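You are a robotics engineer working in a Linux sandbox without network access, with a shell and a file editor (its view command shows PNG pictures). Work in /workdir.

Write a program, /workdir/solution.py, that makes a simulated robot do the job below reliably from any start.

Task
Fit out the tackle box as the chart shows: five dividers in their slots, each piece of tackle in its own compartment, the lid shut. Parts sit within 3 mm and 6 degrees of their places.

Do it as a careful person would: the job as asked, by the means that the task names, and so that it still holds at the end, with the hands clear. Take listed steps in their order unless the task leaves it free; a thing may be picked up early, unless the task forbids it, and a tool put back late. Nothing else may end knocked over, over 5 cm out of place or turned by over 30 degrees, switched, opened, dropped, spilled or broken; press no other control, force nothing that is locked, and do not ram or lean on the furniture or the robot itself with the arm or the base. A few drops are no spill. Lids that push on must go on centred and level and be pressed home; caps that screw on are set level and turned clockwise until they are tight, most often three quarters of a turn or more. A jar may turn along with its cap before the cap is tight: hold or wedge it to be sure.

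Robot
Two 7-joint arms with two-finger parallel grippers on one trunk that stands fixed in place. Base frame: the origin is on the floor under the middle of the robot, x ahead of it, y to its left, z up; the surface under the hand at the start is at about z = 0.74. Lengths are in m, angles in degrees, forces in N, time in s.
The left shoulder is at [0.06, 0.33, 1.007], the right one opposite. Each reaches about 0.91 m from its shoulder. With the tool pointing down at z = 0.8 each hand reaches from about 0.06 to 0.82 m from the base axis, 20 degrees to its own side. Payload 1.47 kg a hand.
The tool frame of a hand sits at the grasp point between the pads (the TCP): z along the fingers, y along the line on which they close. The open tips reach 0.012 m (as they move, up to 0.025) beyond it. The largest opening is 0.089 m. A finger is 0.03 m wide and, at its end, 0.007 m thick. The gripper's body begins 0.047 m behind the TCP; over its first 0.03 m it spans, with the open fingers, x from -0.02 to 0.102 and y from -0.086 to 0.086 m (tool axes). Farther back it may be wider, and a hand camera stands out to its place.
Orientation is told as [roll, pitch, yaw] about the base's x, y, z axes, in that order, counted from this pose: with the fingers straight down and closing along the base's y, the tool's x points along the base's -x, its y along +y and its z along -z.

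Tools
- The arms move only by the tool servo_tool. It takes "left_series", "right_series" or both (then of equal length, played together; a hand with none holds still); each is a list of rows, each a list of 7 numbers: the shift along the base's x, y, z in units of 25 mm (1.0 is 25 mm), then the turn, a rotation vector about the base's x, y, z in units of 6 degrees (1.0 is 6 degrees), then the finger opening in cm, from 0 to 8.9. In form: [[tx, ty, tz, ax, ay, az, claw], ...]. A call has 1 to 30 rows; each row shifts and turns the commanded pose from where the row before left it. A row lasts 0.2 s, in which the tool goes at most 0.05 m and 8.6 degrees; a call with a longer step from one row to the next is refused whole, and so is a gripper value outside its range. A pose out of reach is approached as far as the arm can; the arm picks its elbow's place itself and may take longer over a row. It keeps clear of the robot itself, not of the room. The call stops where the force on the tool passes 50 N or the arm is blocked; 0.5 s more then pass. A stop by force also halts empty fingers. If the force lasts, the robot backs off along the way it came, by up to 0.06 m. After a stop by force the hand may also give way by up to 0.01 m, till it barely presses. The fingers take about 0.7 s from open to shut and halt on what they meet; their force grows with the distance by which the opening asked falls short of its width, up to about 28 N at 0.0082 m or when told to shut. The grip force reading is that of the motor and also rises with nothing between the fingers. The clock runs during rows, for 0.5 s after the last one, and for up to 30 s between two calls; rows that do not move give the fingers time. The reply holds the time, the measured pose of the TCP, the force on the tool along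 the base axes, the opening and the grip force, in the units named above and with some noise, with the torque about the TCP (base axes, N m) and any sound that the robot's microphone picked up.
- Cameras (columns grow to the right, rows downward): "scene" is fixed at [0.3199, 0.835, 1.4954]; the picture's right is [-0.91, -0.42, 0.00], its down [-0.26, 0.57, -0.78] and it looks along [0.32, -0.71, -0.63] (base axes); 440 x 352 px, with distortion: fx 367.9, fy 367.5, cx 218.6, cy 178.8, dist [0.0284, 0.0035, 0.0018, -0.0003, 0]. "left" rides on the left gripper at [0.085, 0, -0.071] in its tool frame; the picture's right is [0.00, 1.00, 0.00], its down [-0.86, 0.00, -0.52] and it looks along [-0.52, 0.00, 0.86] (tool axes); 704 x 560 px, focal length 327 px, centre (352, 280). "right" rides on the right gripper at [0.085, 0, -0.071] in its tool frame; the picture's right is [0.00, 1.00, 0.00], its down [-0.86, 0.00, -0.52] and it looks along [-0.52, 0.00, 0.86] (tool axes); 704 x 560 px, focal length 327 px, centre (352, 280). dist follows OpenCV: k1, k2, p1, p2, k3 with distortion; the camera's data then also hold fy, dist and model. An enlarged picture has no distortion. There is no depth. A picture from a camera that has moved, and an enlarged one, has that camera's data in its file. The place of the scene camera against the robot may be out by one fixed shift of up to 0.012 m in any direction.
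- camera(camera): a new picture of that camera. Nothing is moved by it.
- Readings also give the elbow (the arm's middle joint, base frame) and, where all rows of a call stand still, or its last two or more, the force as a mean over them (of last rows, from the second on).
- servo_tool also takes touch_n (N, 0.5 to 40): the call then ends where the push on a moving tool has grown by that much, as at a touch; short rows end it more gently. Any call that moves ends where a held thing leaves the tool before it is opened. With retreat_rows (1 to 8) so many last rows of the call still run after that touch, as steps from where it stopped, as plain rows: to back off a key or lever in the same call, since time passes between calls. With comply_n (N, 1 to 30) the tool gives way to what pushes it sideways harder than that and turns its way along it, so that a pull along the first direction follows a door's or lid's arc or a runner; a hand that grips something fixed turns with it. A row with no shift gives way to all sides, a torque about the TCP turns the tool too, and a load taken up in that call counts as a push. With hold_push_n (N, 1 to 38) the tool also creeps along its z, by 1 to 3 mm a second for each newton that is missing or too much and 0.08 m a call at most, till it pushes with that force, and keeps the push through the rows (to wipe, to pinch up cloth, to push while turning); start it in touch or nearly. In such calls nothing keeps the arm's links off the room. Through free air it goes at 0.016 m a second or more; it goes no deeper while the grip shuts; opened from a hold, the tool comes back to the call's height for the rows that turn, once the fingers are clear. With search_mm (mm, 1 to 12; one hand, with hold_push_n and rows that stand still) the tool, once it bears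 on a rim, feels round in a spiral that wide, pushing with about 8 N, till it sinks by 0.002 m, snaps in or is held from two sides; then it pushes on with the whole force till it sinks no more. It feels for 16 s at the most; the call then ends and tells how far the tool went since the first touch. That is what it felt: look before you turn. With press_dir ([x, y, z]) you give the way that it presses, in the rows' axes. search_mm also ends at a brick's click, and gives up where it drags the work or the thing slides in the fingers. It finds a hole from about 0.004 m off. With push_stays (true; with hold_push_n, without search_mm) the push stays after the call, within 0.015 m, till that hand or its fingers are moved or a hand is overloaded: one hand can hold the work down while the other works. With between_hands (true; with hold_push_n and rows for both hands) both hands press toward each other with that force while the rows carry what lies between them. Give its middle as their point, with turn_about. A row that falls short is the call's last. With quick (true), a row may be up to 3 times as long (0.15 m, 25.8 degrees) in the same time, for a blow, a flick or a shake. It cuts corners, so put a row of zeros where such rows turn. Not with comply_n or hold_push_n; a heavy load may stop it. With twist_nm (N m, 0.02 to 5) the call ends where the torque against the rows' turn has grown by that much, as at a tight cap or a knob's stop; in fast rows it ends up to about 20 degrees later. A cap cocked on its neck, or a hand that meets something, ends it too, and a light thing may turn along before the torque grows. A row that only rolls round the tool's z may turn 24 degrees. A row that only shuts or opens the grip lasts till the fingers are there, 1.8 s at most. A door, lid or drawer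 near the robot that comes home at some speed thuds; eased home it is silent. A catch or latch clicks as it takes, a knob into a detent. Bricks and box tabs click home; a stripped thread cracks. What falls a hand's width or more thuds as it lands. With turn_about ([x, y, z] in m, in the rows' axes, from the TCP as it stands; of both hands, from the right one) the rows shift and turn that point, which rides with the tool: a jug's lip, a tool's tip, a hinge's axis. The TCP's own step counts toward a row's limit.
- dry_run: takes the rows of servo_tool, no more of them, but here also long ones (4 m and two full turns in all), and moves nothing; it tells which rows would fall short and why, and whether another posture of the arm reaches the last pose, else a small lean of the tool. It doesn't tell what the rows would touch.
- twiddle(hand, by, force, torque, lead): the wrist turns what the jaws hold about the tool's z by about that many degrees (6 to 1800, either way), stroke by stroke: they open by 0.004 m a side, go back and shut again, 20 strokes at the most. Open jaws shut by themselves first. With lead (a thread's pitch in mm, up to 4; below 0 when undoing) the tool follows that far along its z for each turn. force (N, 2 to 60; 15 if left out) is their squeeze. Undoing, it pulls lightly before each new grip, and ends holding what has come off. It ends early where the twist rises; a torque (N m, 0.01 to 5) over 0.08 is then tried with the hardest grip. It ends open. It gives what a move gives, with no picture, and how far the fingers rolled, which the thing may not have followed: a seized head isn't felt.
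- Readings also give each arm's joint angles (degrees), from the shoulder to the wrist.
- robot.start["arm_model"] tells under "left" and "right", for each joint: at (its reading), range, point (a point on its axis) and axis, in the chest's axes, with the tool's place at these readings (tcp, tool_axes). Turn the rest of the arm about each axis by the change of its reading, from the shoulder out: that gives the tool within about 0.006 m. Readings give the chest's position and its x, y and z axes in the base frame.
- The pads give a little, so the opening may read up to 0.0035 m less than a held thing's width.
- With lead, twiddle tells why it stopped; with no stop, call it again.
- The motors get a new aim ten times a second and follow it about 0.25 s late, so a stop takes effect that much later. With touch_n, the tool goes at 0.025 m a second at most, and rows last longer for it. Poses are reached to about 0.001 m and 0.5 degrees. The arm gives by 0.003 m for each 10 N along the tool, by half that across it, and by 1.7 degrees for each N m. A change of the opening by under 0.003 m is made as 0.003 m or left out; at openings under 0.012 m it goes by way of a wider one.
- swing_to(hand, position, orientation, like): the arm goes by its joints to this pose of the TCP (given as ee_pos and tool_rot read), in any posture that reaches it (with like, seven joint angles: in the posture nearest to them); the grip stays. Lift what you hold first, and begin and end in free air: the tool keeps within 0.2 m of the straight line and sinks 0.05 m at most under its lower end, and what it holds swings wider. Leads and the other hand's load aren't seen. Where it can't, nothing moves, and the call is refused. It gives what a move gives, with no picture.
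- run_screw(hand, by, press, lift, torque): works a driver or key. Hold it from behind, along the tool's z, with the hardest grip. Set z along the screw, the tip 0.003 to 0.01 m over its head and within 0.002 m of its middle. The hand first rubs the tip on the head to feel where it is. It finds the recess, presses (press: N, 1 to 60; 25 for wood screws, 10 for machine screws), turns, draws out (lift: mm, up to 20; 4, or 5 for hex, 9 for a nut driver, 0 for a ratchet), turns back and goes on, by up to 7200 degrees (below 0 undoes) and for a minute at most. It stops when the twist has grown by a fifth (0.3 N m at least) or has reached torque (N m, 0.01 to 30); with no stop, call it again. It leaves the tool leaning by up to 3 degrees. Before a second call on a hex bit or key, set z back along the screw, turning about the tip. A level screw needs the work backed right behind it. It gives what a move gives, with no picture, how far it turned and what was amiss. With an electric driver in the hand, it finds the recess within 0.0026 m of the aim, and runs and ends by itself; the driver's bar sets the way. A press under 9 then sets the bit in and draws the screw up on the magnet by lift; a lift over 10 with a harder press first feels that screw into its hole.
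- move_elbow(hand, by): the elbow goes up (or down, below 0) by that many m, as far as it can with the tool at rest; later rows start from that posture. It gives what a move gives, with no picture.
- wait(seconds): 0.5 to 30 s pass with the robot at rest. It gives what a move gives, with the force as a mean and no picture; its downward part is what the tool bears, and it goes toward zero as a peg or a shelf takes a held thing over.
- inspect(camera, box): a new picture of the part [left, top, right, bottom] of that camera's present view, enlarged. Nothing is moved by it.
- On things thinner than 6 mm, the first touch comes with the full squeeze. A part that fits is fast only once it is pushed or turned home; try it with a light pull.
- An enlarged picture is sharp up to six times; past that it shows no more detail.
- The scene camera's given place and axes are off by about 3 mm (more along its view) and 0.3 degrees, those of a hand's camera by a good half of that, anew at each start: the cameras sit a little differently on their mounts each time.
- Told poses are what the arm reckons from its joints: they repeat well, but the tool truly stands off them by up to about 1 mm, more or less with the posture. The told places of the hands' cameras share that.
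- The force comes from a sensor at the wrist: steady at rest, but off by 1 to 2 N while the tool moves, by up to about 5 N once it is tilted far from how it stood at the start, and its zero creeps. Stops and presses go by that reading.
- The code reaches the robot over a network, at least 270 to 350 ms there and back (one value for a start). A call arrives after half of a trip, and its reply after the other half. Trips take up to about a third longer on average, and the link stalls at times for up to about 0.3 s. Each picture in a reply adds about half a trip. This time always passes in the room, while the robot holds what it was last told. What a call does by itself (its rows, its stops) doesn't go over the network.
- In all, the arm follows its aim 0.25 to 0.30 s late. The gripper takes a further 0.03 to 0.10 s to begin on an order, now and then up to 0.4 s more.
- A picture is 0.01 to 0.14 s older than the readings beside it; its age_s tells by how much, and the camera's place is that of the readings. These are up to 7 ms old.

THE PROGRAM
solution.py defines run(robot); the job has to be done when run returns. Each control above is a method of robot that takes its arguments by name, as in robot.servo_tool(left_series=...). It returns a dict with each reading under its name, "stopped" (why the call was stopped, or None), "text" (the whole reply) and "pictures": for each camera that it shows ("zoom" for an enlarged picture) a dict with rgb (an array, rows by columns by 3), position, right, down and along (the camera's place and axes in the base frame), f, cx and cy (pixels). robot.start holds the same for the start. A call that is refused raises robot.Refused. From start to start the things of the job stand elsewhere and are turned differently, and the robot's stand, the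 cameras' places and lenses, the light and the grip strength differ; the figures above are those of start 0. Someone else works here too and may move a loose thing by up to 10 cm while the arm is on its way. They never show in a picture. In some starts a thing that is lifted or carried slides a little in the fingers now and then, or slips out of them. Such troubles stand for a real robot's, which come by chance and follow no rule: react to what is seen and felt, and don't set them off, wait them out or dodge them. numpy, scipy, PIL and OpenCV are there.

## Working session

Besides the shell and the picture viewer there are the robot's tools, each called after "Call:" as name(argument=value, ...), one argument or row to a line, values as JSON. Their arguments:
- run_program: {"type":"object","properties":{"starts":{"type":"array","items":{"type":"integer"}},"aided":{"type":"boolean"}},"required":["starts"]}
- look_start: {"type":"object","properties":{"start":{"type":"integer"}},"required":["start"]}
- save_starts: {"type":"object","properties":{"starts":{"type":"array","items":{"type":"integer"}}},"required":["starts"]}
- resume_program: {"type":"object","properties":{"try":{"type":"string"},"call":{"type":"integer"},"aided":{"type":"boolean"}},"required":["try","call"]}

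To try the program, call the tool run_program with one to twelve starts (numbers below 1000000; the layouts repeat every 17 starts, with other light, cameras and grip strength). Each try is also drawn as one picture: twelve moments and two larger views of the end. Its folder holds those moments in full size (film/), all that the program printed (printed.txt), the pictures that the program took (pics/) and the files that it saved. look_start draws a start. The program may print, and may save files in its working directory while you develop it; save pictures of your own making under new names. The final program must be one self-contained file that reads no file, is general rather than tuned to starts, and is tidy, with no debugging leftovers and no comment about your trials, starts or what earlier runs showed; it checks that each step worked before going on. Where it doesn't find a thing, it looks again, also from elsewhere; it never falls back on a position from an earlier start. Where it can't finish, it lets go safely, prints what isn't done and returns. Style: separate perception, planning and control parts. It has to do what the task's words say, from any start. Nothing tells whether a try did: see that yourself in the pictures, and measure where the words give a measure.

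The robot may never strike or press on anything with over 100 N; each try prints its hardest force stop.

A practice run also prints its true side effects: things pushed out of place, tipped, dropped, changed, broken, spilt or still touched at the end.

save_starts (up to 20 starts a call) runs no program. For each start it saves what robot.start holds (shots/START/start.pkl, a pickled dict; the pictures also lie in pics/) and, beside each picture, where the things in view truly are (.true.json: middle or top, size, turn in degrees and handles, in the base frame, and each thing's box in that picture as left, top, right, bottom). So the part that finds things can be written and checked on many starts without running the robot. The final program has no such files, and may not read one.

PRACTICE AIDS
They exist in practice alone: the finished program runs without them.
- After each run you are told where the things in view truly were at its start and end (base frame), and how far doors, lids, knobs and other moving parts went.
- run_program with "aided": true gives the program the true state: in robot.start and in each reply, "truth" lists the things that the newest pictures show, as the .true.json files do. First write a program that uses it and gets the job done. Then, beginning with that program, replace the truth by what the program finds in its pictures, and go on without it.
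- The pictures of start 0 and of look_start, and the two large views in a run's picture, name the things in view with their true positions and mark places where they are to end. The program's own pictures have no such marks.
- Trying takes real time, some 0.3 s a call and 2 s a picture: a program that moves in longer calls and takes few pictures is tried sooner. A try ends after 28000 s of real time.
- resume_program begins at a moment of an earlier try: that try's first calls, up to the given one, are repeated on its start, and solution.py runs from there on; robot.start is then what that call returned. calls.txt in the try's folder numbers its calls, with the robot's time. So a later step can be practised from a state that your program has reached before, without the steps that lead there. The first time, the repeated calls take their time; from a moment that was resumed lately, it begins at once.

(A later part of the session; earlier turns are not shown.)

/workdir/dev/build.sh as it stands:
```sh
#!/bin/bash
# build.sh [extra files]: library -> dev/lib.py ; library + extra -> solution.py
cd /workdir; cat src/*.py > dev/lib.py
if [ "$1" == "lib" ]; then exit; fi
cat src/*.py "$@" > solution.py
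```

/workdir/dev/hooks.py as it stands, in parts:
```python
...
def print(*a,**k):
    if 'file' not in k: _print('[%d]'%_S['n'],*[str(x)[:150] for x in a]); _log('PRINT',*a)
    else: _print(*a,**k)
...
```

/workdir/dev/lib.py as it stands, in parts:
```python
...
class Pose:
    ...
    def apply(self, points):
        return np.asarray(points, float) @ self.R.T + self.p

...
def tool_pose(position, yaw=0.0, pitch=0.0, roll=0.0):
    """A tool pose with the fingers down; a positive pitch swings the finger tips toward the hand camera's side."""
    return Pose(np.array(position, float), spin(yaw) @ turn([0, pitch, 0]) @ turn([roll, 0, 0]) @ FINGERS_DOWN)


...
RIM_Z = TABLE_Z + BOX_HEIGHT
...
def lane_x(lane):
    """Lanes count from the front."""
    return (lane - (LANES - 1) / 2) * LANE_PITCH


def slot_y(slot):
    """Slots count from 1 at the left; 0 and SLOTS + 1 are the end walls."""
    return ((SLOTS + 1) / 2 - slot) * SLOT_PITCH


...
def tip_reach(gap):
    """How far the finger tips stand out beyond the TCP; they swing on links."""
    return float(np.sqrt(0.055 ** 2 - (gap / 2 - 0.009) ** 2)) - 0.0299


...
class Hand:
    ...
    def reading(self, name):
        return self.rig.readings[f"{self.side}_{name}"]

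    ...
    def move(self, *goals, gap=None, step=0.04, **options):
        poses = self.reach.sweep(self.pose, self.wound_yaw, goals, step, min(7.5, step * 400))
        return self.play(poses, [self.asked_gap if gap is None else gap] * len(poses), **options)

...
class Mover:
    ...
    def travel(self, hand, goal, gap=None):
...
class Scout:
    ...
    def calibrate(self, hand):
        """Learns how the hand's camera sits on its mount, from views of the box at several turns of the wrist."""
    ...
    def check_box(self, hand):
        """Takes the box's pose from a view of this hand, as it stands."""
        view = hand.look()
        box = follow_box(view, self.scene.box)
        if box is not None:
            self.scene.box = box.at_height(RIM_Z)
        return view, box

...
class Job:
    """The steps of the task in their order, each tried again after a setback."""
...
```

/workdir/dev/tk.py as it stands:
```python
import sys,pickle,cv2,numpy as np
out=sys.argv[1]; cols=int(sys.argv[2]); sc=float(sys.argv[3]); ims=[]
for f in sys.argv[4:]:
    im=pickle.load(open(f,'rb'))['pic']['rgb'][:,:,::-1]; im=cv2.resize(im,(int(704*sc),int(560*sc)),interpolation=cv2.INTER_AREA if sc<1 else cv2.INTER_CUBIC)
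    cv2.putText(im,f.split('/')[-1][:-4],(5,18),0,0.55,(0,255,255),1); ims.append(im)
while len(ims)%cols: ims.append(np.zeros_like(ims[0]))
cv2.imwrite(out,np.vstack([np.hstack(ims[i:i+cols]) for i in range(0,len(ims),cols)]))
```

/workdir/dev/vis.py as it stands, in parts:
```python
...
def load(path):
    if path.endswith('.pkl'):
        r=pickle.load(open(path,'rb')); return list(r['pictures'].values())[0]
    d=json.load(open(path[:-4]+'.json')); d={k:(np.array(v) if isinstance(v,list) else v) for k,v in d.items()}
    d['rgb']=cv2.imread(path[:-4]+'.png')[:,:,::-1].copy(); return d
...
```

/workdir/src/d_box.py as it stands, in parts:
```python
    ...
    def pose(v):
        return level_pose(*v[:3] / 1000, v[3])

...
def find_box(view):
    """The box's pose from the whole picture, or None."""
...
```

```bash
cd /workdir && grep -v 'joints allow.*\]"\]$' runs/008_start2/log.txt | sed 's/"[a-z]* joints allow[^"]*", //; s/the force on the tool changed.*/touch/' | cut -c1-230 | sed -n '72,330p' | grep -v "picked gap"
```

```text
[226 402s] confirm divider m0.30 err [-0.4 -3.5  0.5] yaw -0 tilt 0/0
[235 416s] in_hand True err [-0.6 -0.3  1.1] yaw 0 tilt 1/0 moved 0.6mm 0.8deg gap 0.0029 box [0.5138 0.0122 0.7762]
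[236 423s]   reply ["stopped in row 20 (left hand): touch
[241 425s] in_hand True err [-0.8  0.   0.8] yaw 1 tilt 1/1 moved 0.4mm 1.0deg gap 0.0029 box [0.5133 0.0119 0.7765]
[242 432s]   reply ["stopped in row 20 (left hand): touch
[247 434s] in_hand True err [-1.  -0.1  0.2] yaw 0 tilt 1/1 moved 0.2mm 0.6deg gap 0.0029 box [0.5126 0.012  0.7762]
[248 441s]   reply ["stopped in row 21 (left hand): touch
[253 443s] in_hand True err [-1.3 -0.7  0.6] yaw 1 tilt 1/2 moved 0.9mm 0.7deg gap 0.0029 box [0.5126 0.0119 0.7762]
[254 450s]   reply ["stopped in row 21 (left hand): touch
[255 451s] PRINT Setback: the divider didn't go in.
[257 459s]   reply ["stopped in row 6 (left hand): touch
[257 459s] let go [0.492 0.19  0.8  ] y168 l2 F [-0.3, 0.1, 0.9]
[259 462s] PRINT set down divider [0.492 0.191 0.776]
[265 469s] inspect divider m0.68 err [-0.3 -1.8  3.2] yaw 1 tilt 1/0 [262, 265]
[266 469s] choose left divider [0.491 0.19  0.802] y169 l0 open 21/3 -> [ 0.462 -0.029  0.782] y4 l1 drop 0
[268 473s] confirm divider m0.65 err [-0.6 -1.7  3.2] yaw 2 tilt 1/0
[277 489s] in_hand True err [-0.9  0.2  1. ] yaw 0 tilt 1/1 moved 2.1mm 1.2deg gap 0.0029 box [0.5128 0.0122 0.7764]
[278 495s]   reply ["stopped in row 21 (left hand): touch
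[283 498s] in_hand True err [-0.4 -0.9  0.5] yaw -0 tilt 1/1 moved 1.0mm 1.2deg gap 0.0029 box [0.5128 0.0118 0.7765]
[284 504s]   reply ["stopped in row 21 (left hand): touch
[289 507s] in_hand True err [-0.5 -0.1  0.7] yaw 1 tilt 1/2 moved 1.3mm 0.9deg gap 0.0029 box [0.5121 0.012  0.7765]
[290 513s]   reply ["stopped in row 18 (left hand): touch
[295 515s] in_hand True err [ 0.1 -0.1  0.6] yaw 1 tilt 1/2 moved 1.4mm 1.0deg gap 0.0029 box [0.5122 0.0122 0.7764]
[296 522s]   reply ["stopped in row 21 (left hand): touch
[297 523s] PRINT Setback: the divider didn't go in.
[299 531s]   reply ["stopped in row 5 (left hand): touch
[299 531s] let go [0.493 0.188 0.803] y168 l2 F [-0.4, 0.4, 0.7]
[301 534s] PRINT set down divider [0.492 0.19  0.777]
[307 541s] inspect divider m0.56 err [-0.9 -3.1 -7.5] yaw -0 tilt 0/0 [304, 307]
[308 541s] choose left divider [0.492 0.187 0.791] y168 l0 open 21/3 -> [ 0.461 -0.029  0.782] y4 l0 drop 0
[310 546s] confirm divider None
[310 546s] PRINT Setback: the divider has moved.
[316 553s] inspect divider m0.60 err [-0.8 -2.5 -7.5] yaw 1 tilt 0/0 [313, 316]
[317 553s] choose left divider [0.492 0.187 0.791] y169 l0 open 21/3 -> [ 0.461 -0.029  0.782] y4 l0 drop 0
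[319 558s] confirm divider None
[319 558s] PRINT Setback: the divider has moved.
[325 565s] inspect divider m0.72 err [-1.2 -1.2  2.2] yaw 0 tilt 3/0 [322, 325]
[326 565s] choose left divider [0.492 0.19  0.801] y168 l3 open 21/3 -> [ 0.46  -0.029  0.782] y4 l1 drop 0
[328 570s] confirm divider m0.72 err [-1.2 -1.2  2.2] yaw 0 tilt 3/0
[337 582s] in_hand True err [-0.  -0.5  0.1] yaw -1 tilt 0/1 moved 0.4mm 0.9deg gap 0.0029 box [0.5115 0.0118 0.7763]
[341 589s] in_hand True err [-1.  -0.5  0.7] yaw -1 tilt 1/1 moved 0.9mm 0.7deg gap 0.0029 box [0.5117 0.0122 0.7763]
[342 593s]   reply ["stopped in row 10 (left hand): touch
[347 596s] in_hand True err [-0.1 -0.4  0.8] yaw -1 tilt 0/0 moved 1.0mm 0.4deg gap 0.0029 box [0.5119 0.0122 0.7763]
[348 601s]   reply ["stopped in row 14 (left hand): touch
[353 604s] in_hand True err [-0.  -0.1  1.2] yaw -1 tilt 1/1 moved 0.6mm 0.7deg gap 0.0029 box [0.5119 0.0122 0.7761]
[354 610s]   reply ["stopped in row 20 (left hand): touch
[359 612s] in_hand True err [-1.2  0.3  0.9] yaw -0 tilt 0/1 moved 0.9mm 0.4deg gap 0.0029 box [0.5112 0.0123 0.7763]
[360 619s]   reply ["stopped in row 21 (left hand): touch
[361 620s] PRINT Setback: the divider didn't go in.
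[363 628s]   reply ["stopped in row 6 (left hand): touch
[363 628s] let go [0.49  0.19  0.801] y169 l1 F [0.1, 0.1, 0.0]
[365 632s] PRINT set down divider [0.491 0.19  0.777]
[371 638s] inspect divider m0.65 err [-1.  -1.4  0.7] yaw 0 tilt 4/0 [368, 371]
[372 638s] choose left divider [0.49  0.19  0.799] y170 l4 open 21/3 -> [0.565 0.016 0.782] y3 l0 drop 0
[374 642s] confirm divider m0.68 err [-1.1 -1.5  0.7] yaw -0 tilt 4/0
[383 657s] in_hand True err [-1.2 -0.8  1. ] yaw -0 tilt 0/0 moved 1.5mm 0.5deg gap 0.0029 box [0.511  0.0123 0.7764]
[384 665s] let go [0.565 0.016 0.784] y3 l0 F [-1.0, 0.7, 2.7]
[389 670s] seated True err [-1.  -0.5 -0.3] yaw 0 tilt 0/0 [388, 389]
[390 670s] choose left divider [0.521 0.347 0.791] y170 l0 open 21/3 -> [0.508 0.05  0.782] y-177 l0 drop 0
[392 677s] confirm divider None
[392 677s] PRINT Setback: the divider has moved.
[402 694s] inspect divider m0.75 err [ 7.5 -1.2 -0.5] yaw 0 tilt 0/0 [398, 402]
[403 694s] choose left divider [ 0.461 -0.03   0.782] y-176 l0 open 21/3 -> [0.512 0.05  0.782] y3 l0 drop 0
[405 702s] confirm divider None
[405 702s] PRINT Setback: the divider has moved.
[405 702s] PRINT Setback: the right hand can't get where it should.
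[405 702s] PRINT Setback: the right hand can't get where it should.
[405 702s] PRINT Setback: the right hand can't get where it should.
[405 702s] PRINT Setback: the right hand can't get where it should.
[405 702s] PRINT Setback: the right hand can't get where it should.
[405 702s] PRINT Setback: the right hand can't get where it should.
[405 702s] PRINT Setback: the right hand can't get where it should.
[405 702s] PRINT Setback: the right hand can't get where it should.
[405 702s] PRINT Setback: the right hand can't get where it should.
[405 702s] PRINT Setback: the right hand can't get where it should.
[405 702s] PRINT Setback: the right hand can't get where it should.
[405 702s] PRINT Setback: the right hand can't get where it should.
[405 702s] PRINT Setback: the right hand can't get where it should.
[405 702s] PRINT Setback: the right hand can't get where it should.
[405 702s] PRINT Setback: the right hand can't get where it should.
[405 702s] PRINT Setback: the right hand can't get where it should.
[405 702s] PRINT Setback: the right hand can't get where it should.
[405 702s] PRINT Setback: the right hand can't get where it should.
[411 739s] inspect minnow m0.85 err [0.8 1.8 0. ] yaw -0 tilt 0/0 [408, 411]
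[412 739s]   dry right hand would fall short: row 9, 10, 11 (row 9: the arm would meet the other arm; short by 0.061 m and 30.0 degrees; no clear posture reaches the last pose from here; it does with the tool turned by [10.0, 11.0
[413 739s]   dry right hand would fall short: row 5, 6 (row 5: the arm would meet the other arm; short by 0.171 m and 31.0 degrees; no clear posture reaches the last pose from here; it does with the tool turned by [10.0, 11.0, 0.0
[414 739s]   dry right hand would fall short: row 5, 6 (row 5: the arm would meet the other arm; short by 0.105 m and 19.0 degrees; no clear posture reaches the last pose from here; it does with the tool turned by [-1.0, 14.0, 4.0
[415 739s]   dry right hand would fall short: row 8, 9, 10, 11 (row 8: the arm would meet the other arm; short by 0.016 m and 8.0 degrees; no clear posture reaches the last pose from here)
[416 739s]   dry right hand would fall short: row 5, 6 (row 5: the arm would meet the other arm; short by 0.234 m and 43.0 degrees; no clear posture reaches the last pose from here; it does with the tool turned by [2.0, -29.0, 8.0
[417 739s]   dry right hand would fall short: row 10, 11 (row 10: the arm would meet the other arm; short by 0.096 m and 48.0 degrees; no clear posture reaches the last pose from here; it does with the tool turned by [-1.0, 14.0, 
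[417 739s] choose right minnow None
[417 739s] choose left minnow None
[418 739s] choose right minnow [ 0.427 -0.44   0.768] y11 l0 open 38/20 -> [ 0.495 -0.502  0.768] y-87 l0 drop 0
[420 757s] confirm minnow m0.87 err [1.4 1.9 0. ] yaw 0 tilt 0/0
[428 778s] let go [ 0.494 -0.501  0.768] y-86 l0 F [-0.2, -0.3, 0.1]
[430 781s] PRINT set down minnow [ 0.494 -0.51   0.749]
[436 787s] inspect minnow m0.87 err [ 1.  -1.4  0. ] yaw 0 tilt 0/0 [433, 436]
[437 787s]   dry right hand would fall short: row 6, 7 (row 6: the arm would meet the other arm; short by 0.122 m and 0.0 degrees; no clear posture reaches the last pose from here; it does with the tool turned by [10.0, 11.0, 0.0]
[438 787s]   dry right hand would fall short: row 6, 7 (row 6: the arm would meet the other arm; short by 0.122 m and 0.0 degrees; no clear posture reaches the last pose from here; it does with the tool turned by [10.0, 11.0, 0.0]
[439 787s]   dry right hand would fall short: row 6, 7 (row 6: the arm would meet the other arm; short by 0.049 m and 0.0 degrees; no clear posture reaches the last pose from here; it does with the tool turned by [-1.0, 14.0, 4.0]
[440 787s]   dry right hand would fall short: row 6, 7 (row 6: the arm would meet the other arm; short by 0.049 m and 0.0 degrees; no clear posture reaches the last pose from here; it does with the tool turned by [-1.0, 14.0, 4.0]
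[441 787s]   dry right hand would fall short: row 6, 7 (row 6: the arm would meet the other arm; short by 0.223 m and 0.0 degrees; no clear posture reaches the last pose from here; it does with the tool turned by [2.0, -29.0, 8.0]
[442 787s]   dry right hand would fall short: row 6, 7 (row 6: the arm would meet the other arm; short by 0.224 m and 0.0 degrees; no clear posture reaches the last pose from here)
[442 787s] choose right minnow None
[442 787s] choose left minnow None
[443 787s] choose right minnow [ 0.494 -0.501  0.768] y-87 l0 open 38/20 -> [ 0.495 -0.502  0.768] y-87 l0 drop 0
[445 803s] confirm minnow m0.89 err [ 1.2 -1.5  0. ] yaw 0 tilt 0/0
[452 816s] let go [ 0.494 -0.502  0.769] y-87 l0 F [-0.4, -0.3, 0.2]
[454 819s] PRINT set down minnow [ 0.495 -0.51   0.749]
[460 825s] inspect minnow m0.87 err [ 1.4 -1.9  0. ] yaw -0 tilt 0/0 [457, 460]
[461 825s]   dry right hand would fall short: row 6, 7 (row 6: the arm would meet the other arm; short by 0.122 m and 0.0 degrees; no clear posture reaches the last pose from here; it does with the tool turned by [10.0, 11.0, 0.0]
[462 825s]   dry right hand would fall short: row 6, 7 (row 6: the arm would meet the other arm; short by 0.122 m and 0.0 degrees; no clear posture reaches the last pose from here; it does with the tool turned by [10.0, 11.0, 0.0]
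[463 825s]   dry right hand would fall short: row 6, 7 (row 6: the arm would meet the other arm; short by 0.049 m and 0.0 degrees; no clear posture reaches the last pose from here; it does with the tool turned by [-1.0, 14.0, 4.0]
[464 825s]   dry right hand would fall short: row 6, 7 (row 6: the arm would meet the other arm; short by 0.049 m and 0.0 degrees; no clear posture reaches the last pose from here; it does with the tool turned by [-1.0, 14.0, 4.0]
[465 825s]   dry right hand would fall short: row 6, 7 (row 6: the arm would meet the other arm; short by 0.224 m and 0.0 degrees; no clear posture reaches the last pose from here)
[466 825s]   dry right hand would fall short: row 6, 7 (row 6: the arm would meet the other arm; short by 0.223 m and 0.0 degrees; no clear posture reaches the last pose from here; it does with the tool turned by [2.0, -29.0, 8.0]
[466 825s] choose right minnow None
[466 825s] choose left minnow None
[467 825s] choose right minnow [ 0.494 -0.502  0.768] y93 l0 open 38/20 -> [ 0.495 -0.502  0.768] y93 l0 drop 0
[469 841s] confirm minnow m0.88 err [ 1.4 -1.3  0. ] yaw 0 tilt 0/0
[476 854s] let go [ 0.494 -0.503  0.768] y93 l0 F [0.0, -0.5, -0.1]
[478 857s] PRINT set down minnow [ 0.495 -0.511  0.748]
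[484 863s] inspect minnow m0.86 err [ 1.5 -1.   0. ] yaw 1 tilt 0/0 [481, 484]
[485 863s]   dry right hand would fall short: row 6, 7 (row 6: the arm would meet the other arm; short by 0.122 m and 0.0 degrees; no clear posture reaches the last pose from here; it does with the tool turned by [10.0, 11.0, 0.0]
[486 863s]   dry right hand would fall short: row 6, 7 (row 6: the arm would meet the other arm; short by 0.122 m and 0.0 degrees; no clear posture reaches the last pose from here; it does with the tool turned by [10.0, 11.0, 0.0]
[487 863s]   dry right hand would fall short: row 6, 7 (row 6: the arm would meet the other arm; short by 0.049 m and 0.0 degrees; no clear posture reaches the last pose from here; it does with the tool turned by [-1.0, 14.0, 4.0]
[488 863s]   dry right hand would fall short: row 6, 7 (row 6: the arm would meet the other arm; short by 0.049 m and 0.0 degrees; no clear posture reaches the last pose from here; it does with the tool turned by [-1.0, 14.0, 4.0]
[489 863s]   dry right hand would fall short: row 6, 7 (row 6: the arm would meet the other arm; short by 0.223 m and 0.0 degrees; no clear posture reaches the last pose from here)
[490 863s]   dry right hand would fall short: row 6, 7 (row 6: the arm would meet the other arm; short by 0.224 m and 0.0 degrees; no clear posture reaches the last pose from here; it does with the tool turned by [2.0, -29.0, 8.0]
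[490 863s] choose right minnow None
[490 863s] choose left minnow None
[491 863s] choose right minnow [ 0.494 -0.502  0.768] y94 l0 open 38/20 -> [ 0.495 -0.502  0.768] y93 l0 drop 0
[493 879s] confirm minnow m0.88 err [ 1.5 -0.8  0. ] yaw 1 tilt 0/0
[500 892s] let go [ 0.494 -0.502  0.768] y93 l0 F [-0.1, -0.3, 0.2]
[502 895s] PRINT set down minnow [ 0.495 -0.51   0.749]
[508 901s] inspect minnow m0.87 err [ 0.7 -0.5  0. ] yaw -0 tilt 0/0 [505, 508]
[509 901s]   dry right hand would fall short: row 6, 7 (row 6: the arm would meet the other arm; short by 0.122 m and 0.0 degrees; no clear posture reaches the last pose from here; it does with the tool turned by [10.0, 11.0, 0.0]
[510 901s]   dry right hand would fall short: row 6, 7 (row 6: the arm would meet the other arm; short by 0.122 m and 0.0 degrees; no clear posture reaches the last pose from here; it does with the tool turned by [10.0, 11.0, 0.0]
[511 901s]   dry right hand would fall short: row 6, 7 (row 6: the arm would meet the other arm; short by 0.049 m and 0.0 degrees; no clear posture reaches the last pose from here; it does with the tool turned by [-1.0, 14.0, 4.0]
[512 901s]   dry right hand would fall short: row 6, 7 (row 6: the arm would meet the other arm; short by 0.049 m and 0.0 degrees; no clear posture reaches the last pose from here; it does with the tool turned by [-1.0, 14.0, 4.0]
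[513 901s]   dry right hand would fall short: row 6, 7 (row 6: the arm would meet the other arm; short by 0.222 m and 0.0 degrees; no clear posture reaches the last pose from here)
[514 901s]   dry right hand would fall short: row 6, 7 (row 6: the arm would meet the other arm; short by 0.225 m and 0.0 degrees; no clear posture reaches the last pose from here; it does with the tool turned by [2.0, -29.0, 8.0]
[514 901s] choose right minnow None
[514 901s] choose left minnow None
[515 901s] choose right minnow [ 0.493 -0.503  0.768] y93 l0 open 38/20 -> [ 0.495 -0.502  0.768] y93 l0 drop 0
[517 916s] confirm minnow m0.89 err [0.8 0.2 0. ] yaw -0 tilt 0/0
[524 929s]   reply ["stopped in row 6 (right hand): touch
[524 929s] let go [ 0.496 -0.503  0.78 ] y93 l0 F [-1.9, 0.4, 7.3]
[526 933s] PRINT set down minnow [ 0.497 -0.51   0.761]
[532 939s] inspect minnow m0.87 err [ 0.8 -0.3  0. ] yaw 1 tilt 0/0 [529, 532]
[533 939s]   dry right hand would fall short: row 6, 7 (row 6: the arm would meet the other arm; short by 0.121 m and 1.0 degrees; no clear posture reaches the last pose from here; it does with the tool turned by [10.0, 11.0, 0.0]
[534 939s]   dry right hand would fall short: row 6, 7 (row 6: the arm would meet the other arm; short by 0.121 m and 1.0 degrees; no clear posture reaches the last pose from here; it does with the tool turned by [10.0, 11.0, 0.0]
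[535 939s]   dry right hand would fall short: row 6, 7 (row 6: the arm would meet the other arm; short by 0.049 m and 0.0 degrees; no clear posture reaches the last pose from here; it does with the tool turned by [-1.0, 14.0, 4.0]
[536 939s]   dry right hand would fall short: row 6, 7 (row 6: the arm would meet the other arm; short by 0.049 m and 0.0 degrees; no clear posture reaches the last pose from here; it does with the tool turned by [-11.0, 10.0, 3.0
[537 939s]   dry right hand would fall short: row 6, 7 (row 6: the arm would meet the other arm; short by 0.214 m and 2.0 degrees; no clear posture reaches the last pose from here)
[538 939s]   dry right hand would fall short: row 6, 7 (row 6: the arm would meet the other arm; short by 0.217 m and 2.0 degrees; no clear posture reaches the last pose from here; it does with the tool turned by [2.0, -29.0, 8.0]
[538 939s] choose right minnow None
[538 939s] choose left minnow None
[539 939s] choose right minnow [ 0.504 -0.5    0.768] y88 l0 open 38/20 -> [ 0.495 -0.502  0.768] y93 l0 drop 0
[541 955s] confirm minnow m0.89 err [ 0.9 -0.1  0. ] yaw 0 tilt 0/0
[548 968s] let go [ 0.495 -0.502  0.769] y93 l0 F [0.0, -0.1, 0.2]
[550 971s] PRINT set down minnow [ 0.495 -0.51   0.748]
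[556 977s] inspect minnow m0.85 err [ 1.  -0.7  0. ] yaw 0 tilt 0/0 [553, 556]
[557 977s]   dry right hand would fall short: row 6, 7 (row 6: the arm would meet the other arm; short by 0.122 m and 0.0 degrees; no clear posture reaches the last pose from here; it does with the tool turned by [10.0, 11.0, 0.0]
[558 977s]   dry right hand would fall short: row 6, 7 (row 6: the arm would meet the other arm; short by 0.122 m and 0.0 degrees; no clear posture reaches the last pose from here; it does with the tool turned by [10.0, 11.0, 0.0]
[559 977s]   dry right hand would fall short: row 6, 7 (row 6: the arm would meet the other arm; short by 0.049 m and 0.0 degrees; no clear posture reaches the last pose from here; it does with the tool turned by [-1.0, 14.0, 4.0]
[560 977s]   dry right hand would fall short: row 6, 7 (row 6: the arm would meet the other arm; short by 0.049 m and 0.0 degrees; no clear posture reaches the last pose from here; it does with the tool turned by [-1.0, 14.0, 4.0]
[561 977s]   dry right hand would fall short: row 6, 7 (row 6: the arm would meet the other arm; short by 0.221 m and 0.0 degrees; no clear posture reaches the last pose from here; it does with the tool turned by [2.0, -29.0, 8.0]
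[562 977s]   dry right hand would fall short: row 6, 7 (row 6: the arm would meet the other arm; short by 0.221 m and 0.0 degrees; no clear posture reaches the last pose from here)
[562 977s] choose right minnow None
[562 977s] choose left minnow None
[563 977s] choose right minnow [ 0.495 -0.502  0.768] y93 l0 open 38/20 -> [ 0.495 -0.502  0.768] y93 l0 drop 0
[565 993s] confirm minnow m0.88 err [ 1.1 -0.3  0. ] yaw 0 tilt 0/0
[572 1005s] let go [ 0.495 -0.503  0.768] y93 l0 F [0.0, -0.2, 0.7]
[574 1008s] PRINT set down minnow [ 0.495 -0.51   0.748]
[580 1015s] inspect minnow m0.86 err [ 1.  -0.5  0. ] yaw 1 tilt 0/0 [577, 580]
[581 1015s]   dry right hand would fall short: row 6, 7 (row 6: the arm would meet the other arm; short by 0.122 m and 0.0 degrees; no clear posture reaches the last pose from here; it does with the tool turned by [10.0, 11.0, 0.0
[582 1015s]   dry right hand would fall short: row 6, 7 (row 6: the arm would meet the other arm; short by 0.122 m and 0.0 degrees; no clear posture reaches the last pose from here; it does with the tool turned by [10.0, 11.0, 0.0
[583 1015s]   dry right hand would fall short: row 6, 7 (row 6: the arm would meet the other arm; short by 0.049 m and 0.0 degrees; no clear posture reaches the last pose from here; it does with the tool turned by [-1.0, 14.0, 4.0
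[584 1015s]   dry right hand would fall short: row 6, 7 (row 6: the arm would meet the other arm; short by 0.049 m and 0.0 degrees; no clear posture reaches the last pose from here; it does with the tool turned by [-1.0, 14.0, 4.0
[585 1015s]   dry right hand would fall short: row 6, 7 (row 6: the arm would meet the other arm; short by 0.223 m and 0.0 degrees; no clear posture reaches the last pose from here; it does with the tool turned by [2.0, -29.0, 8.0
[586 1015s]   dry right hand would fall short: row 6, 7 (row 6: the arm would meet the other arm; short by 0.22 m and 0.0 degrees; no clear posture reaches the last pose from here)
[586 1015s] choose right minnow None
[586 1015s] choose left minnow None
[587 1015s] choose right minnow [ 0.494 -0.504  0.768] y94 l0 open 38/20 -> [ 0.495 -0.502  0.768] y93 l0 drop 0
[589 1031s] confirm minnow m0.88 err [1.1 0.2 0. ] yaw 1 tilt 0/0
[596 1043s] let go [ 0.495 -0.503  0.768] y93 l1 F [0.1, 0.1, 0.7]
[598 1046s] PRINT set down minnow [ 0.495 -0.511  0.748]
[604 1053s] inspect minnow m0.86 err [ 0.8 -0.1  0. ] yaw 0 tilt 0/0 [601, 604]
[605 1053s]   dry right hand would fall short: row 6, 7 (row 6: the arm would meet the other arm; short by 0.122 m and 0.0 degrees; no clear posture reaches the last pose from here; it does with the tool turned by [10.0, 11.0, 0.0
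[606 1053s]   dry right hand would fall short: row 6, 7 (row 6: the arm would meet the other arm; short by 0.122 m and 0.0 degrees; no clear posture reaches the last pose from here; it does with the tool turned by [10.0, 11.0, 0.0
[607 1053s]   dry right hand would fall short: row 6, 7 (row 6: the arm would meet the other arm; short by 0.049 m and 0.0 degrees; no clear posture reaches the last pose from here; it does with the tool turned by [-1.0, 14.0, 4.0
[608 1053s]   dry right hand would fall short: row 6, 7 (row 6: the arm would meet the other arm; short by 0.049 m and 0.0 degrees; no clear posture reaches the last pose from here; it does with the tool turned by [-11.0, 10.0, 3.
[609 1053s]   dry right hand would fall short: row 6, 7 (row 6: the arm would meet the other arm; short by 0.222 m and 0.0 degrees; no clear posture reaches the last pose from here; it does with the tool turned by [2.0, -29.0, 8.0
[610 1053s]   dry right hand would fall short: row 6, 7 (row 6: the arm would meet the other arm; short by 0.222 m and 0.0 degrees; no clear posture reaches the last pose from here)
[610 1053s] choose right minnow None
[610 1053s] choose left minnow None
[611 1053s] choose right minnow [ 0.494 -0.503  0.768] y-87 l0 open 38/20 -> [ 0.495 -0.502  0.768] y-87 l0 drop 0
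[613 1068s] confirm minnow m0.87 err [ 1.1 -0.2  0. ] yaw 0 tilt 0/0
[620 1081s] let go [ 0.495 -0.501  0.769] y-87 l0 F [-0.3, -0.3, 0.2]
[622 1084s] PRINT set down minnow [ 0.495 -0.509  0.749]
[628 1091s] inspect minnow m0.86 err [ 1.1 -1.2  0. ] yaw 0 tilt 0/0 [625, 628]
[629 1091s]   dry right hand would fall short: row 6, 7 (row 6: the arm would meet the other arm; short by 0.122 m and 0.0 degrees; no clear posture reaches the last pose from here; it does with the tool turned by [10.0, 11.0, 0.0
[630 1091s]   dry right hand would fall short: row 6, 7 (row 6: the arm would meet the other arm; short by 0.122 m and 0.0 degrees; no clear posture reaches the last pose from here; it does with the tool turned by [10.0, 11.0, 0.0
[631 1091s]   dry right hand would fall short: row 6, 7 (row 6: the arm would meet the other arm; short by 0.049 m and 0.0 degrees; no clear posture reaches the last pose from here; it does with the tool turned by [-11.0, 10.0, 3.
[632 1091s]   dry right hand would fall short: row 6, 7 (row 6: the arm would meet the other arm; short by 0.049 m and 0.0 degrees; no clear posture reaches the last pose from here; it does with the tool turned by [-1.0, 14.0, 4.0
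[633 1091s]   dry right hand would fall short: row 6, 7 (row 6: the arm would meet the other arm; short by 0.22 m and 0.0 degrees; no clear posture reaches the last pose from here)
[634 1091s]   dry right hand would fall short: row 6, 7 (row 6: the arm would meet the other arm; short by 0.224 m and 0.0 degrees; no clear posture reaches the last pose from here; it does with the tool turned by [2.0, -29.0, 8.0
[634 1091s] choose right minnow None
[634 1091s] choose left minnow None
[635 1091s] choose right minnow [ 0.495 -0.502  0.768] y93 l0 open 38/20 -> [ 0.495 -0.502  0.768] y93 l0 drop 0
[637 1106s] confirm minnow m0.87 err [ 1.  -0.6  0. ] yaw 0 tilt 0/0
[644 1119s]   reply ["stopped in row 6 (right hand): touch
[644 1119s] let go [ 0.494 -0.503  0.768] y93 l0 F [0.0, -0.3, 0.5]
[646 1122s] PRINT set down minnow [ 0.494 -0.51   0.748]
[652 1129s] inspect pencil m0.87 err [0.1 0.6 0. ] yaw -0 tilt 0/0 [649, 652]
[653 1129s] choose right pencil [ 0.49  -0.237  0.78 ] y-90 l0 open 39/21 -> [ 0.567 -0.044  0.799] y-87 l0 drop 28
[657 1140s] confirm pencil m0.88 err [0.5 0.5 0. ] yaw -0 tilt 0/0
[666 1151s] in_hand True err [-0.2  0.4 -0.7] yaw 0 tilt 1/1 moved 0.4mm 0.9deg gap 0.0208 box [0.511  0.0137 0.7761]
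[667 1155s] let go [ 0.569 -0.043  0.799] y-87 l1 F [-0.2, -0.2, 0.3]
[675 1165s] in_box pencil m0.87 err [1.3 1.2 2.5] yaw -1 tilt 1/43 off [9.9 2.9 4.1] [672, 675]
[681 1173s] inspect crank m0.83 err [-0.1 -0.7  0. ] yaw 1 tilt 0/0 [678, 681]
[682 1173s] choose right crank [ 0.48  -0.351  0.779] y-89 l0 open 43/25 -> [0.506 0.093 0.801] y-87 l0 drop 30
[684 1176s] confirm crank m0.86 err [ 0.  -0.8  0. ] yaw 1 tilt 0/0
[693 1189s] in_hand True err [ 0.7 -1.9 -1.5] yaw 1 tilt 2/0 moved 1.6mm 2.4deg gap 0.0248 box [0.5106 0.013  0.7761]
[694 1193s] let go [0.505 0.093 0.803] y-86 l2 F [-0.3, -0.1, 0.3]
[700 1198s]   dry right hand would fall short: row 1, 2, 3 (row 1: joint 1 at its end (1 is at the shoulder); short by 0.003 m and 43.0 degrees; another posture of the arm reaches the last pose)
[701 1198s]   dry right hand would fall short: row 1, 2, 3 (row 1: joint 1 at its end (1 is at the shoulder); short by 0.003 m and 45.0 degrees; another posture of the arm reaches the last pose)
[702 1198s]   dry right hand would fall short: row 1, 2 (row 1: joint 1 at its end (1 is at the shoulder); short by 0.003 m and 54.0 degrees; another posture of the arm reaches the last pose)
[705 1205s] in_box crank m0.86 err [-0.6 -0.5  4.6] yaw -3 tilt 4/0 off [-2.7 -0.6  5.2] [699, 705]
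[711 1212s] inspect popper m0.86 err [ 0.6 -0.4  0. ] yaw 0 tilt 0/0 [708, 711]
[712 1212s] choose right popper [ 0.379 -0.082  0.768] y-86 l0 open 41/23 -> [ 0.511 -0.001  0.797] y-87 l0 drop 26
[714 1216s] confirm popper m0.88 err [0.6 0.3 0. ] yaw 0 tilt 0/0
[723 1228s] in_hand False err [ 0.4 -0.2 -0. ] yaw 0 tilt 0/0 moved 0.0mm 0.0deg gap 0.0223 box [0.511  0.0135 0.7761]
[724 1232s] let go [0.511 0.001 0.798] y-87 l0 F [-0.4, -0.1, 0.3]
[732 1242s] in_box popper m0.82 err [-0.2  3.3  7.9] yaw -1 tilt 8/0 off [-0.5 15.   8.5] [729, 732]
[738 1251s] inspect sinker m0.73 err [-0.5 -0.8  0.5] yaw 0 tilt 0/0 [735, 738]
[739 1251s] choose right sinker [ 0.533 -0.356  0.782] y-159 l0 open 40/22 -> [ 0.517 -0.081  0.798] y93 l0 drop 24
[741 1260s] confirm sinker m0.77 err [-1.3 -0.8  0.5] yaw 0 tilt 0/0
[750 1274s] in_hand True err [ 1.5 -1.6  1.1] yaw 0 tilt 0/0 moved 2.0mm 0.5deg gap 0.0223 box [0.5113 0.0133 0.7763]
[754 1279s] in_hand False err [-0.7 -0.5  1.8] yaw 0 tilt 0/0 moved 0.0mm 0.0deg gap 0.0223 box [0.5111 0.0126 0.7762]
```

View /workdir/runs/008_start2/film.png

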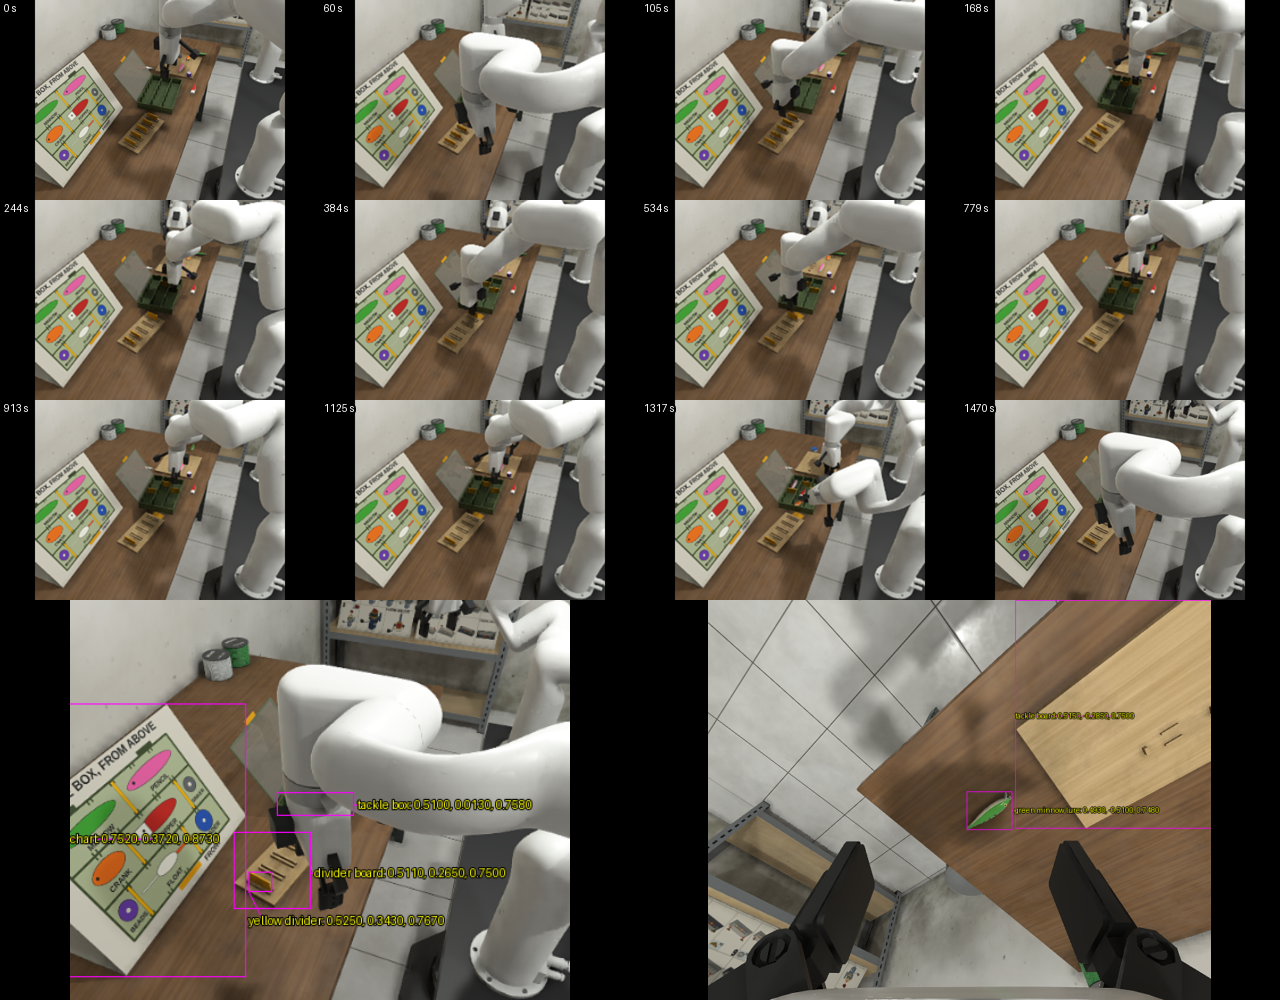

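```bash
cd /workdir && ls start0/pics runs runs/008_start2 | grep -v '^v[0-9]' | head -50; cat shots/0/pics/000_scene.true.json | python3 -c "
import json,sys
d=json.load(sys.stdin)
for t in (d if isinstance(d,list) else d.get('things',d)): print(json.dumps(t)[:330])"
```

```text
runs:
002_start1
003_start5
004_start5
005_start2
006_start10
007_start0
007_start1
007_start4
007_start6
008_start2

runs/008_start2:
calls.txt
film
film.png
log.txt
pics
printed.txt
solution.py

start0/pics:
000_left.json
000_left.png
000_right.json
000_right.png
000_scene.json
000_scene.png
{"name": "tackle box", "centre": [0.63, 0.005, 0.758], "size": [0.232, 0.165, 0.036], "yaw": -94.0, "tilt": 0, "foot_top_z": [0.74, 0.776], "box": [196, 151, 277, 218]}
{"name": "yellow divider", "centre": [0.643, 0.327, 0.767], "size": [0.003, 0.05, 0.031], "yaw": -82.0, "tilt": 0, "foot_top_z": [0.752, 0.783], "box": [174, 246, 194, 257]}
{"name": "yellow divider", "centre": [0.648, 0.287, 0.767], "size": [0.003, 0.05, 0.031], "yaw": -82.0, "tilt": 0, "foot_top_z": [0.752, 0.783], "box": [180, 234, 199, 246]}
{"name": "yellow divider", "centre": [0.654, 0.248, 0.767], "size": [0.003, 0.05, 0.031], "yaw": -82.0, "tilt": 0, "foot_top_z": [0.752, 0.783], "box": [186, 224, 204, 234]}
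{"name": "yellow divider", "centre": [0.659, 0.208, 0.767], "size": [0.003, 0.05, 0.031], "yaw": -82.0, "tilt": 0, "foot_top_z": [0.752, 0.783], "box": [191, 213, 209, 224]}
{"name": "yellow divider", "centre": [0.665, 0.169, 0.767], "size": [0.003, 0.05, 0.031], "yaw": -82.0, "tilt": 0, "foot_top_z": [0.752, 0.783], "box": [196, 204, 213, 214]}
{"name": "green minnow lure", "centre": [0.466, -0.227, 0.749], "size": [0.09, 0.021, 0.016], "yaw": -89.0, "tilt": 134, "foot_top_z": [0.735, 0.764], "box": [303, 150, 312, 165]}
{"name": "pink pencil lure", "centre": [0.59, -0.235, 0.76], "size": [0.092, 0.021, 0.016], "yaw": -90.0, "tilt": 0, "foot_top_z": [0.752, 0.768], "box": [269, 138, 279, 153]}
{"name": "orange crank lure", "centre": [0.58, -0.354, 0.76], "size": [0.054, 0.025, 0.016], "yaw": -90.0, "tilt": 0, "foot_top_z": [0.752, 0.768], "box": [283, 126, 288, 134]}
{"name": "red popper lure", "centre": [0.588, -0.42, 0.748], "size": [0.08, 0.023, 0.016], "yaw": -178.0, "tilt": 0, "foot_top_z": [0.74, 0.756], "box": [278, 119, 289, 126]}
{"name": "bell sinker", "centre": [0.633, -0.355, 0.763], "size": [0.023, 0.023, 0.023], "yaw": -90.0, "tilt": 0, "foot_top_z": [0.752, 0.775], "box": [270, 122, 276, 130]}
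{"name": "purple bead tub", "centre": [0.515, -0.374, 0.763], "size": [0.026, 0.026, 0.022], "yaw": 89.0, "tilt": 0, "foot_top_z": [0.752, 0.774], "box": [302, 129, 308, 135]}
{"name": "white float", "centre": [0.76, -0.193, 0.748], "size": [0.1, 0.017, 0.018], "yaw": 115.0, "tilt": 19, "foot_top_z": [0.73, 0.765], "box": [223, 137, 228, 150]}
{"name": "blue leader spool", "centre": [0.687, -0.174, 0.76], "size": [0.042, 0.042, 0.016], "yaw": 151.0, "tilt": 0, "foot_top_z": [0.752, 0.768], "box": [237, 142, 249, 153]}
{"name": "tackle board", "centre": [0.615, -0.285, 0.75], "size": [0.23, 0.22, 0.019], "yaw": -90.0, "tilt": 0, "foot_top_z": [0.74, 0.759], "box": [232, 119, 309, 166]}
{"name": "divider board", "centre": [0.654, 0.248, 0.75], "size": [0.2, 0.1, 0.02], "yaw": -82.0, "tilt": 0, "foot_top_z": [0.74, 0.76], "box": [163, 206, 223, 270]}
```

View /workdir/start0/pics/000_left.png

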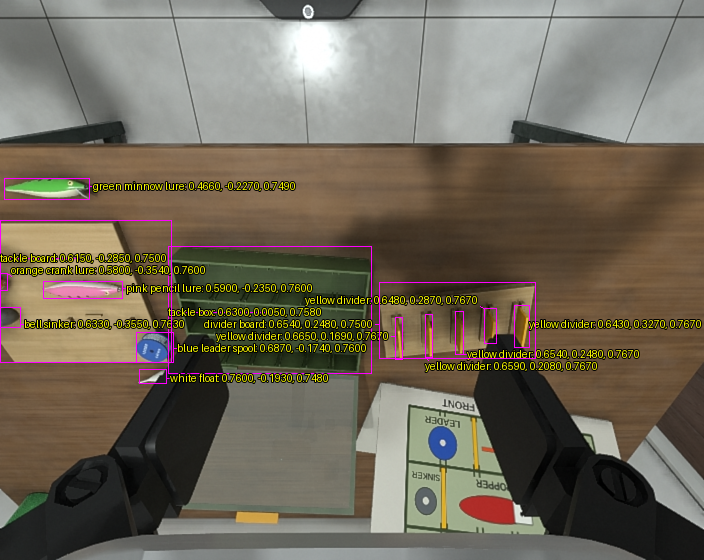

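```bash
cd /workdir && python3 dev/tk.py dev/a.png 3 0.6 runs/008_start2/v0{48,56,57,62,63,66}.pkl runs/008_start2/v{135,136,139}.pkl
```

```text
(no output)
```

View /workdir/dev/a.png

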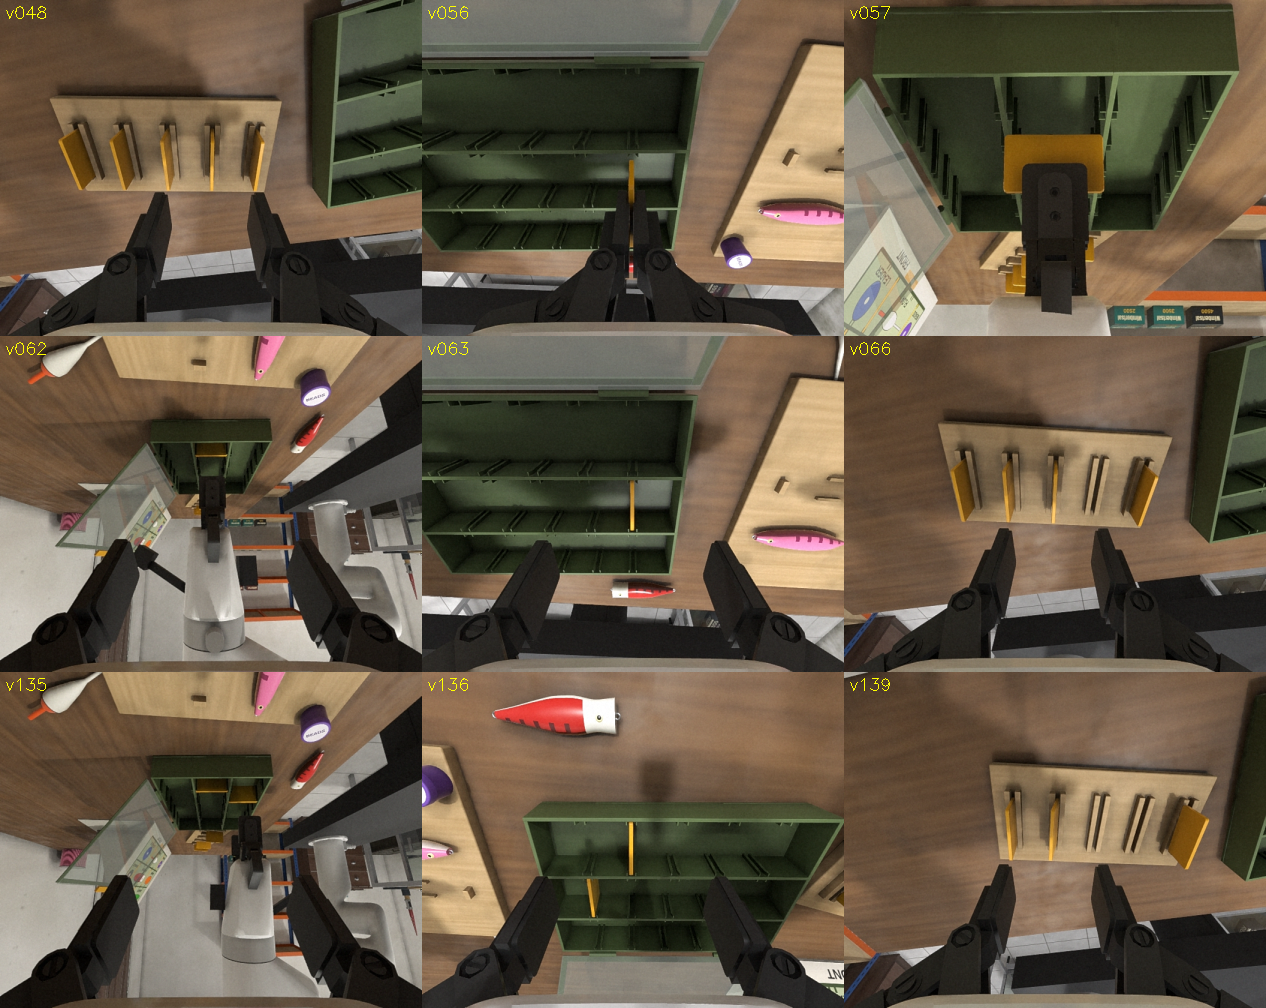

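```bash
cd /workdir && cat > dev/x1.py <<'EOF'

def run(robot):
    job=Job(robot); sc=job.scene; h=job.rig.left
    job.scout.find_box(); job.scout.calibrate(h)
    def probe(gap,slot,yaw,lane=1):
        job.mover.travel(h,tool_pose(sc.box.apply([lane_x(lane),slot_y(slot),0.06]),sc.box.yaw+yaw),0.08)
        job.scout.check_box(h)
        t=lambda d:tool_pose(sc.box.apply([lane_x(lane),slot_y(slot),tip_reach(gap)-d]),sc.box.yaw+yaw)
        h.move(t(-0.02),gap=gap); h.move(t(-0.004),step=0.01); g=h.gap; b=sc.box
        s=h.move(t(0.031),step=0.003,touch_n=4)
        print('gap %.1f slot %.1f half free %.1f depth %.1f'%(g*1000,slot,25.5-g*500,1000*(RIM_Z+tip_reach(g)-h.pose.p[2])),bool(s),h.reading('ft_force'),((h.pose.p-t(0).p)*1000).round(1)[:2])
        h.move(t(-0.02),step=0.02)
    for gap in (0.016,0.021,0.024,0.027,0.030,0.033,0.036): probe(gap,2.5,90)
    for gap in (0.016,0.021,0.027): probe(gap,3,90)
EOF
dev/build.sh dev/x1.py
```

```text
(no output)
```

Call:
run_program(
  starts=[2],
)

```text
start 2: the program ran to its end; ended at 99 s after 69 calls; force stops 0; side effects: none; picture: runs/009_start2/film.png
truly, at the start (base frame, m): tackle box middle [0.518, 0.013, 0.758], turned -85.0 degrees; yellow divider middle [0.523, 0.347, 0.767], turned -101.0 degrees; yellow divider middle [0.515, 0.308, 0.767], turned -101.0 degrees; yellow divider middle [0.508, 0.269, 0.767], turned -101.0 degrees; yellow divider middle [0.5, 0.23, 0.767], turned -101.0 degrees; yellow divider middle [0.492, 0.19, 0.767], turned -101.0 degrees; green minnow lure middle [0.434, -0.44, 0.748], turned 11.0 degrees; pink pencil lure middle [0.49, -0.235, 0.76], turned -90.0 degrees; orange crank lure middle [0.48, -0.354, 0.76], turned -90.0 degrees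; red popper lure middle [0.379, -0.087, 0.748], turned -86.0 degrees; bell sinker middle [0.533, -0.355, 0.763], turned -90.0 degrees; purple bead tub middle [0.43, -0.183, 0.763], turned -149.0 degrees; white float middle [0.671, -0.182, 0.748], turned 26.0 degrees; blue leader spool middle [0.598, -0.442, 0.748], turned -54.0 degrees; tackle box lid middle [0.652, 0.025, 0.847], turned to 125.0 degrees (shut 0.0, open 125.0); divider board middle [0.508, 0.269, 0.75], turned -101.0 degrees
truly, at the end (base frame, m): tackle box middle [0.519, 0.013, 0.758], turned -85.0 degrees; yellow divider middle [0.523, 0.347, 0.767], turned -101.0 degrees; yellow divider middle [0.515, 0.308, 0.767], turned -101.0 degrees; yellow divider middle [0.508, 0.269, 0.767], turned -101.0 degrees; yellow divider middle [0.5, 0.23, 0.767], turned -101.0 degrees; yellow divider middle [0.492, 0.19, 0.767], turned -101.0 degrees; green minnow lure middle [0.434, -0.44, 0.748], turned 11.0 degrees; pink pencil lure middle [0.49, -0.235, 0.76], turned -90.0 degrees; orange crank lure middle [0.48, -0.354, 0.76], turned -90.0 degrees; red popper lure middle [0.379, -0.087, 0.748], turned -86.0 degrees; bell sinker middle [0.533, -0.355, 0.763], turned -90.0 degrees; purple bead tub middle [0.43, -0.183, 0.763], turned -149.0 degrees; white float middle [0.671, -0.182, 0.748], turned 26.0 degrees; blue leader spool middle [0.598, -0.442, 0.748], turned -54.0 degrees; tackle box lid middle [0.653, 0.024, 0.847], turned to 125.0 degrees (shut 0.0, open 125.0); divider board middle [0.508, 0.269, 0.75], turned -101.0 degrees
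truly, parts that move: tackle box lid turns from 0 (shut) to 125 (open) degrees: 125 at the start, 125 to 125 on the way, 125 at the end
gap 16.3 slot 2.5 half free 17.4 depth 30.4 False [0.0, -0.1, 0.2] [-0.3 -0.2]
gap 20.8 slot 2.5 half free 15.1 depth 31.0 False [0.0, 0.0, -0.1] [ 0.2 -0.1]
gap 23.6 slot 2.5 half free 13.7 depth 6.9 True [-0.4, 0.1, 0.7] [-0.3 -0.3]
gap 27.1 slot 2.5 half free 12.0 depth 6.7 True [-0.1, 0.1, 0.3] [-0.  -1.5]
gap 30.4 slot 2.5 half free 10.3 depth 3.2 True [-0.6, 0.2, -1.2] [0.7 0.1]
gap 33.1 slot 2.5 half free 9.0 depth 0.1 True [-0.3, 0.0, 1.1] [ 0.1 -0.2]
gap 36.0 slot 2.5 half free 7.5 depth 0.3 True [0.1, -0.3, 0.8] [0.9 0.6]
gap 16.1 slot 3.0 half free 17.4 depth 7.9 True [0.0, -0.1, 0.0] [0.1 0.7]
gap 20.4 slot 3.0 half free 15.3 depth 8.0 True [0.2, 0.2, 0.4] [0.2 0.1]
gap 26.8 slot 3.0 half free 12.1 depth 6.8 True [0.0, -0.1, 0.8] [0.1 0. ]
```

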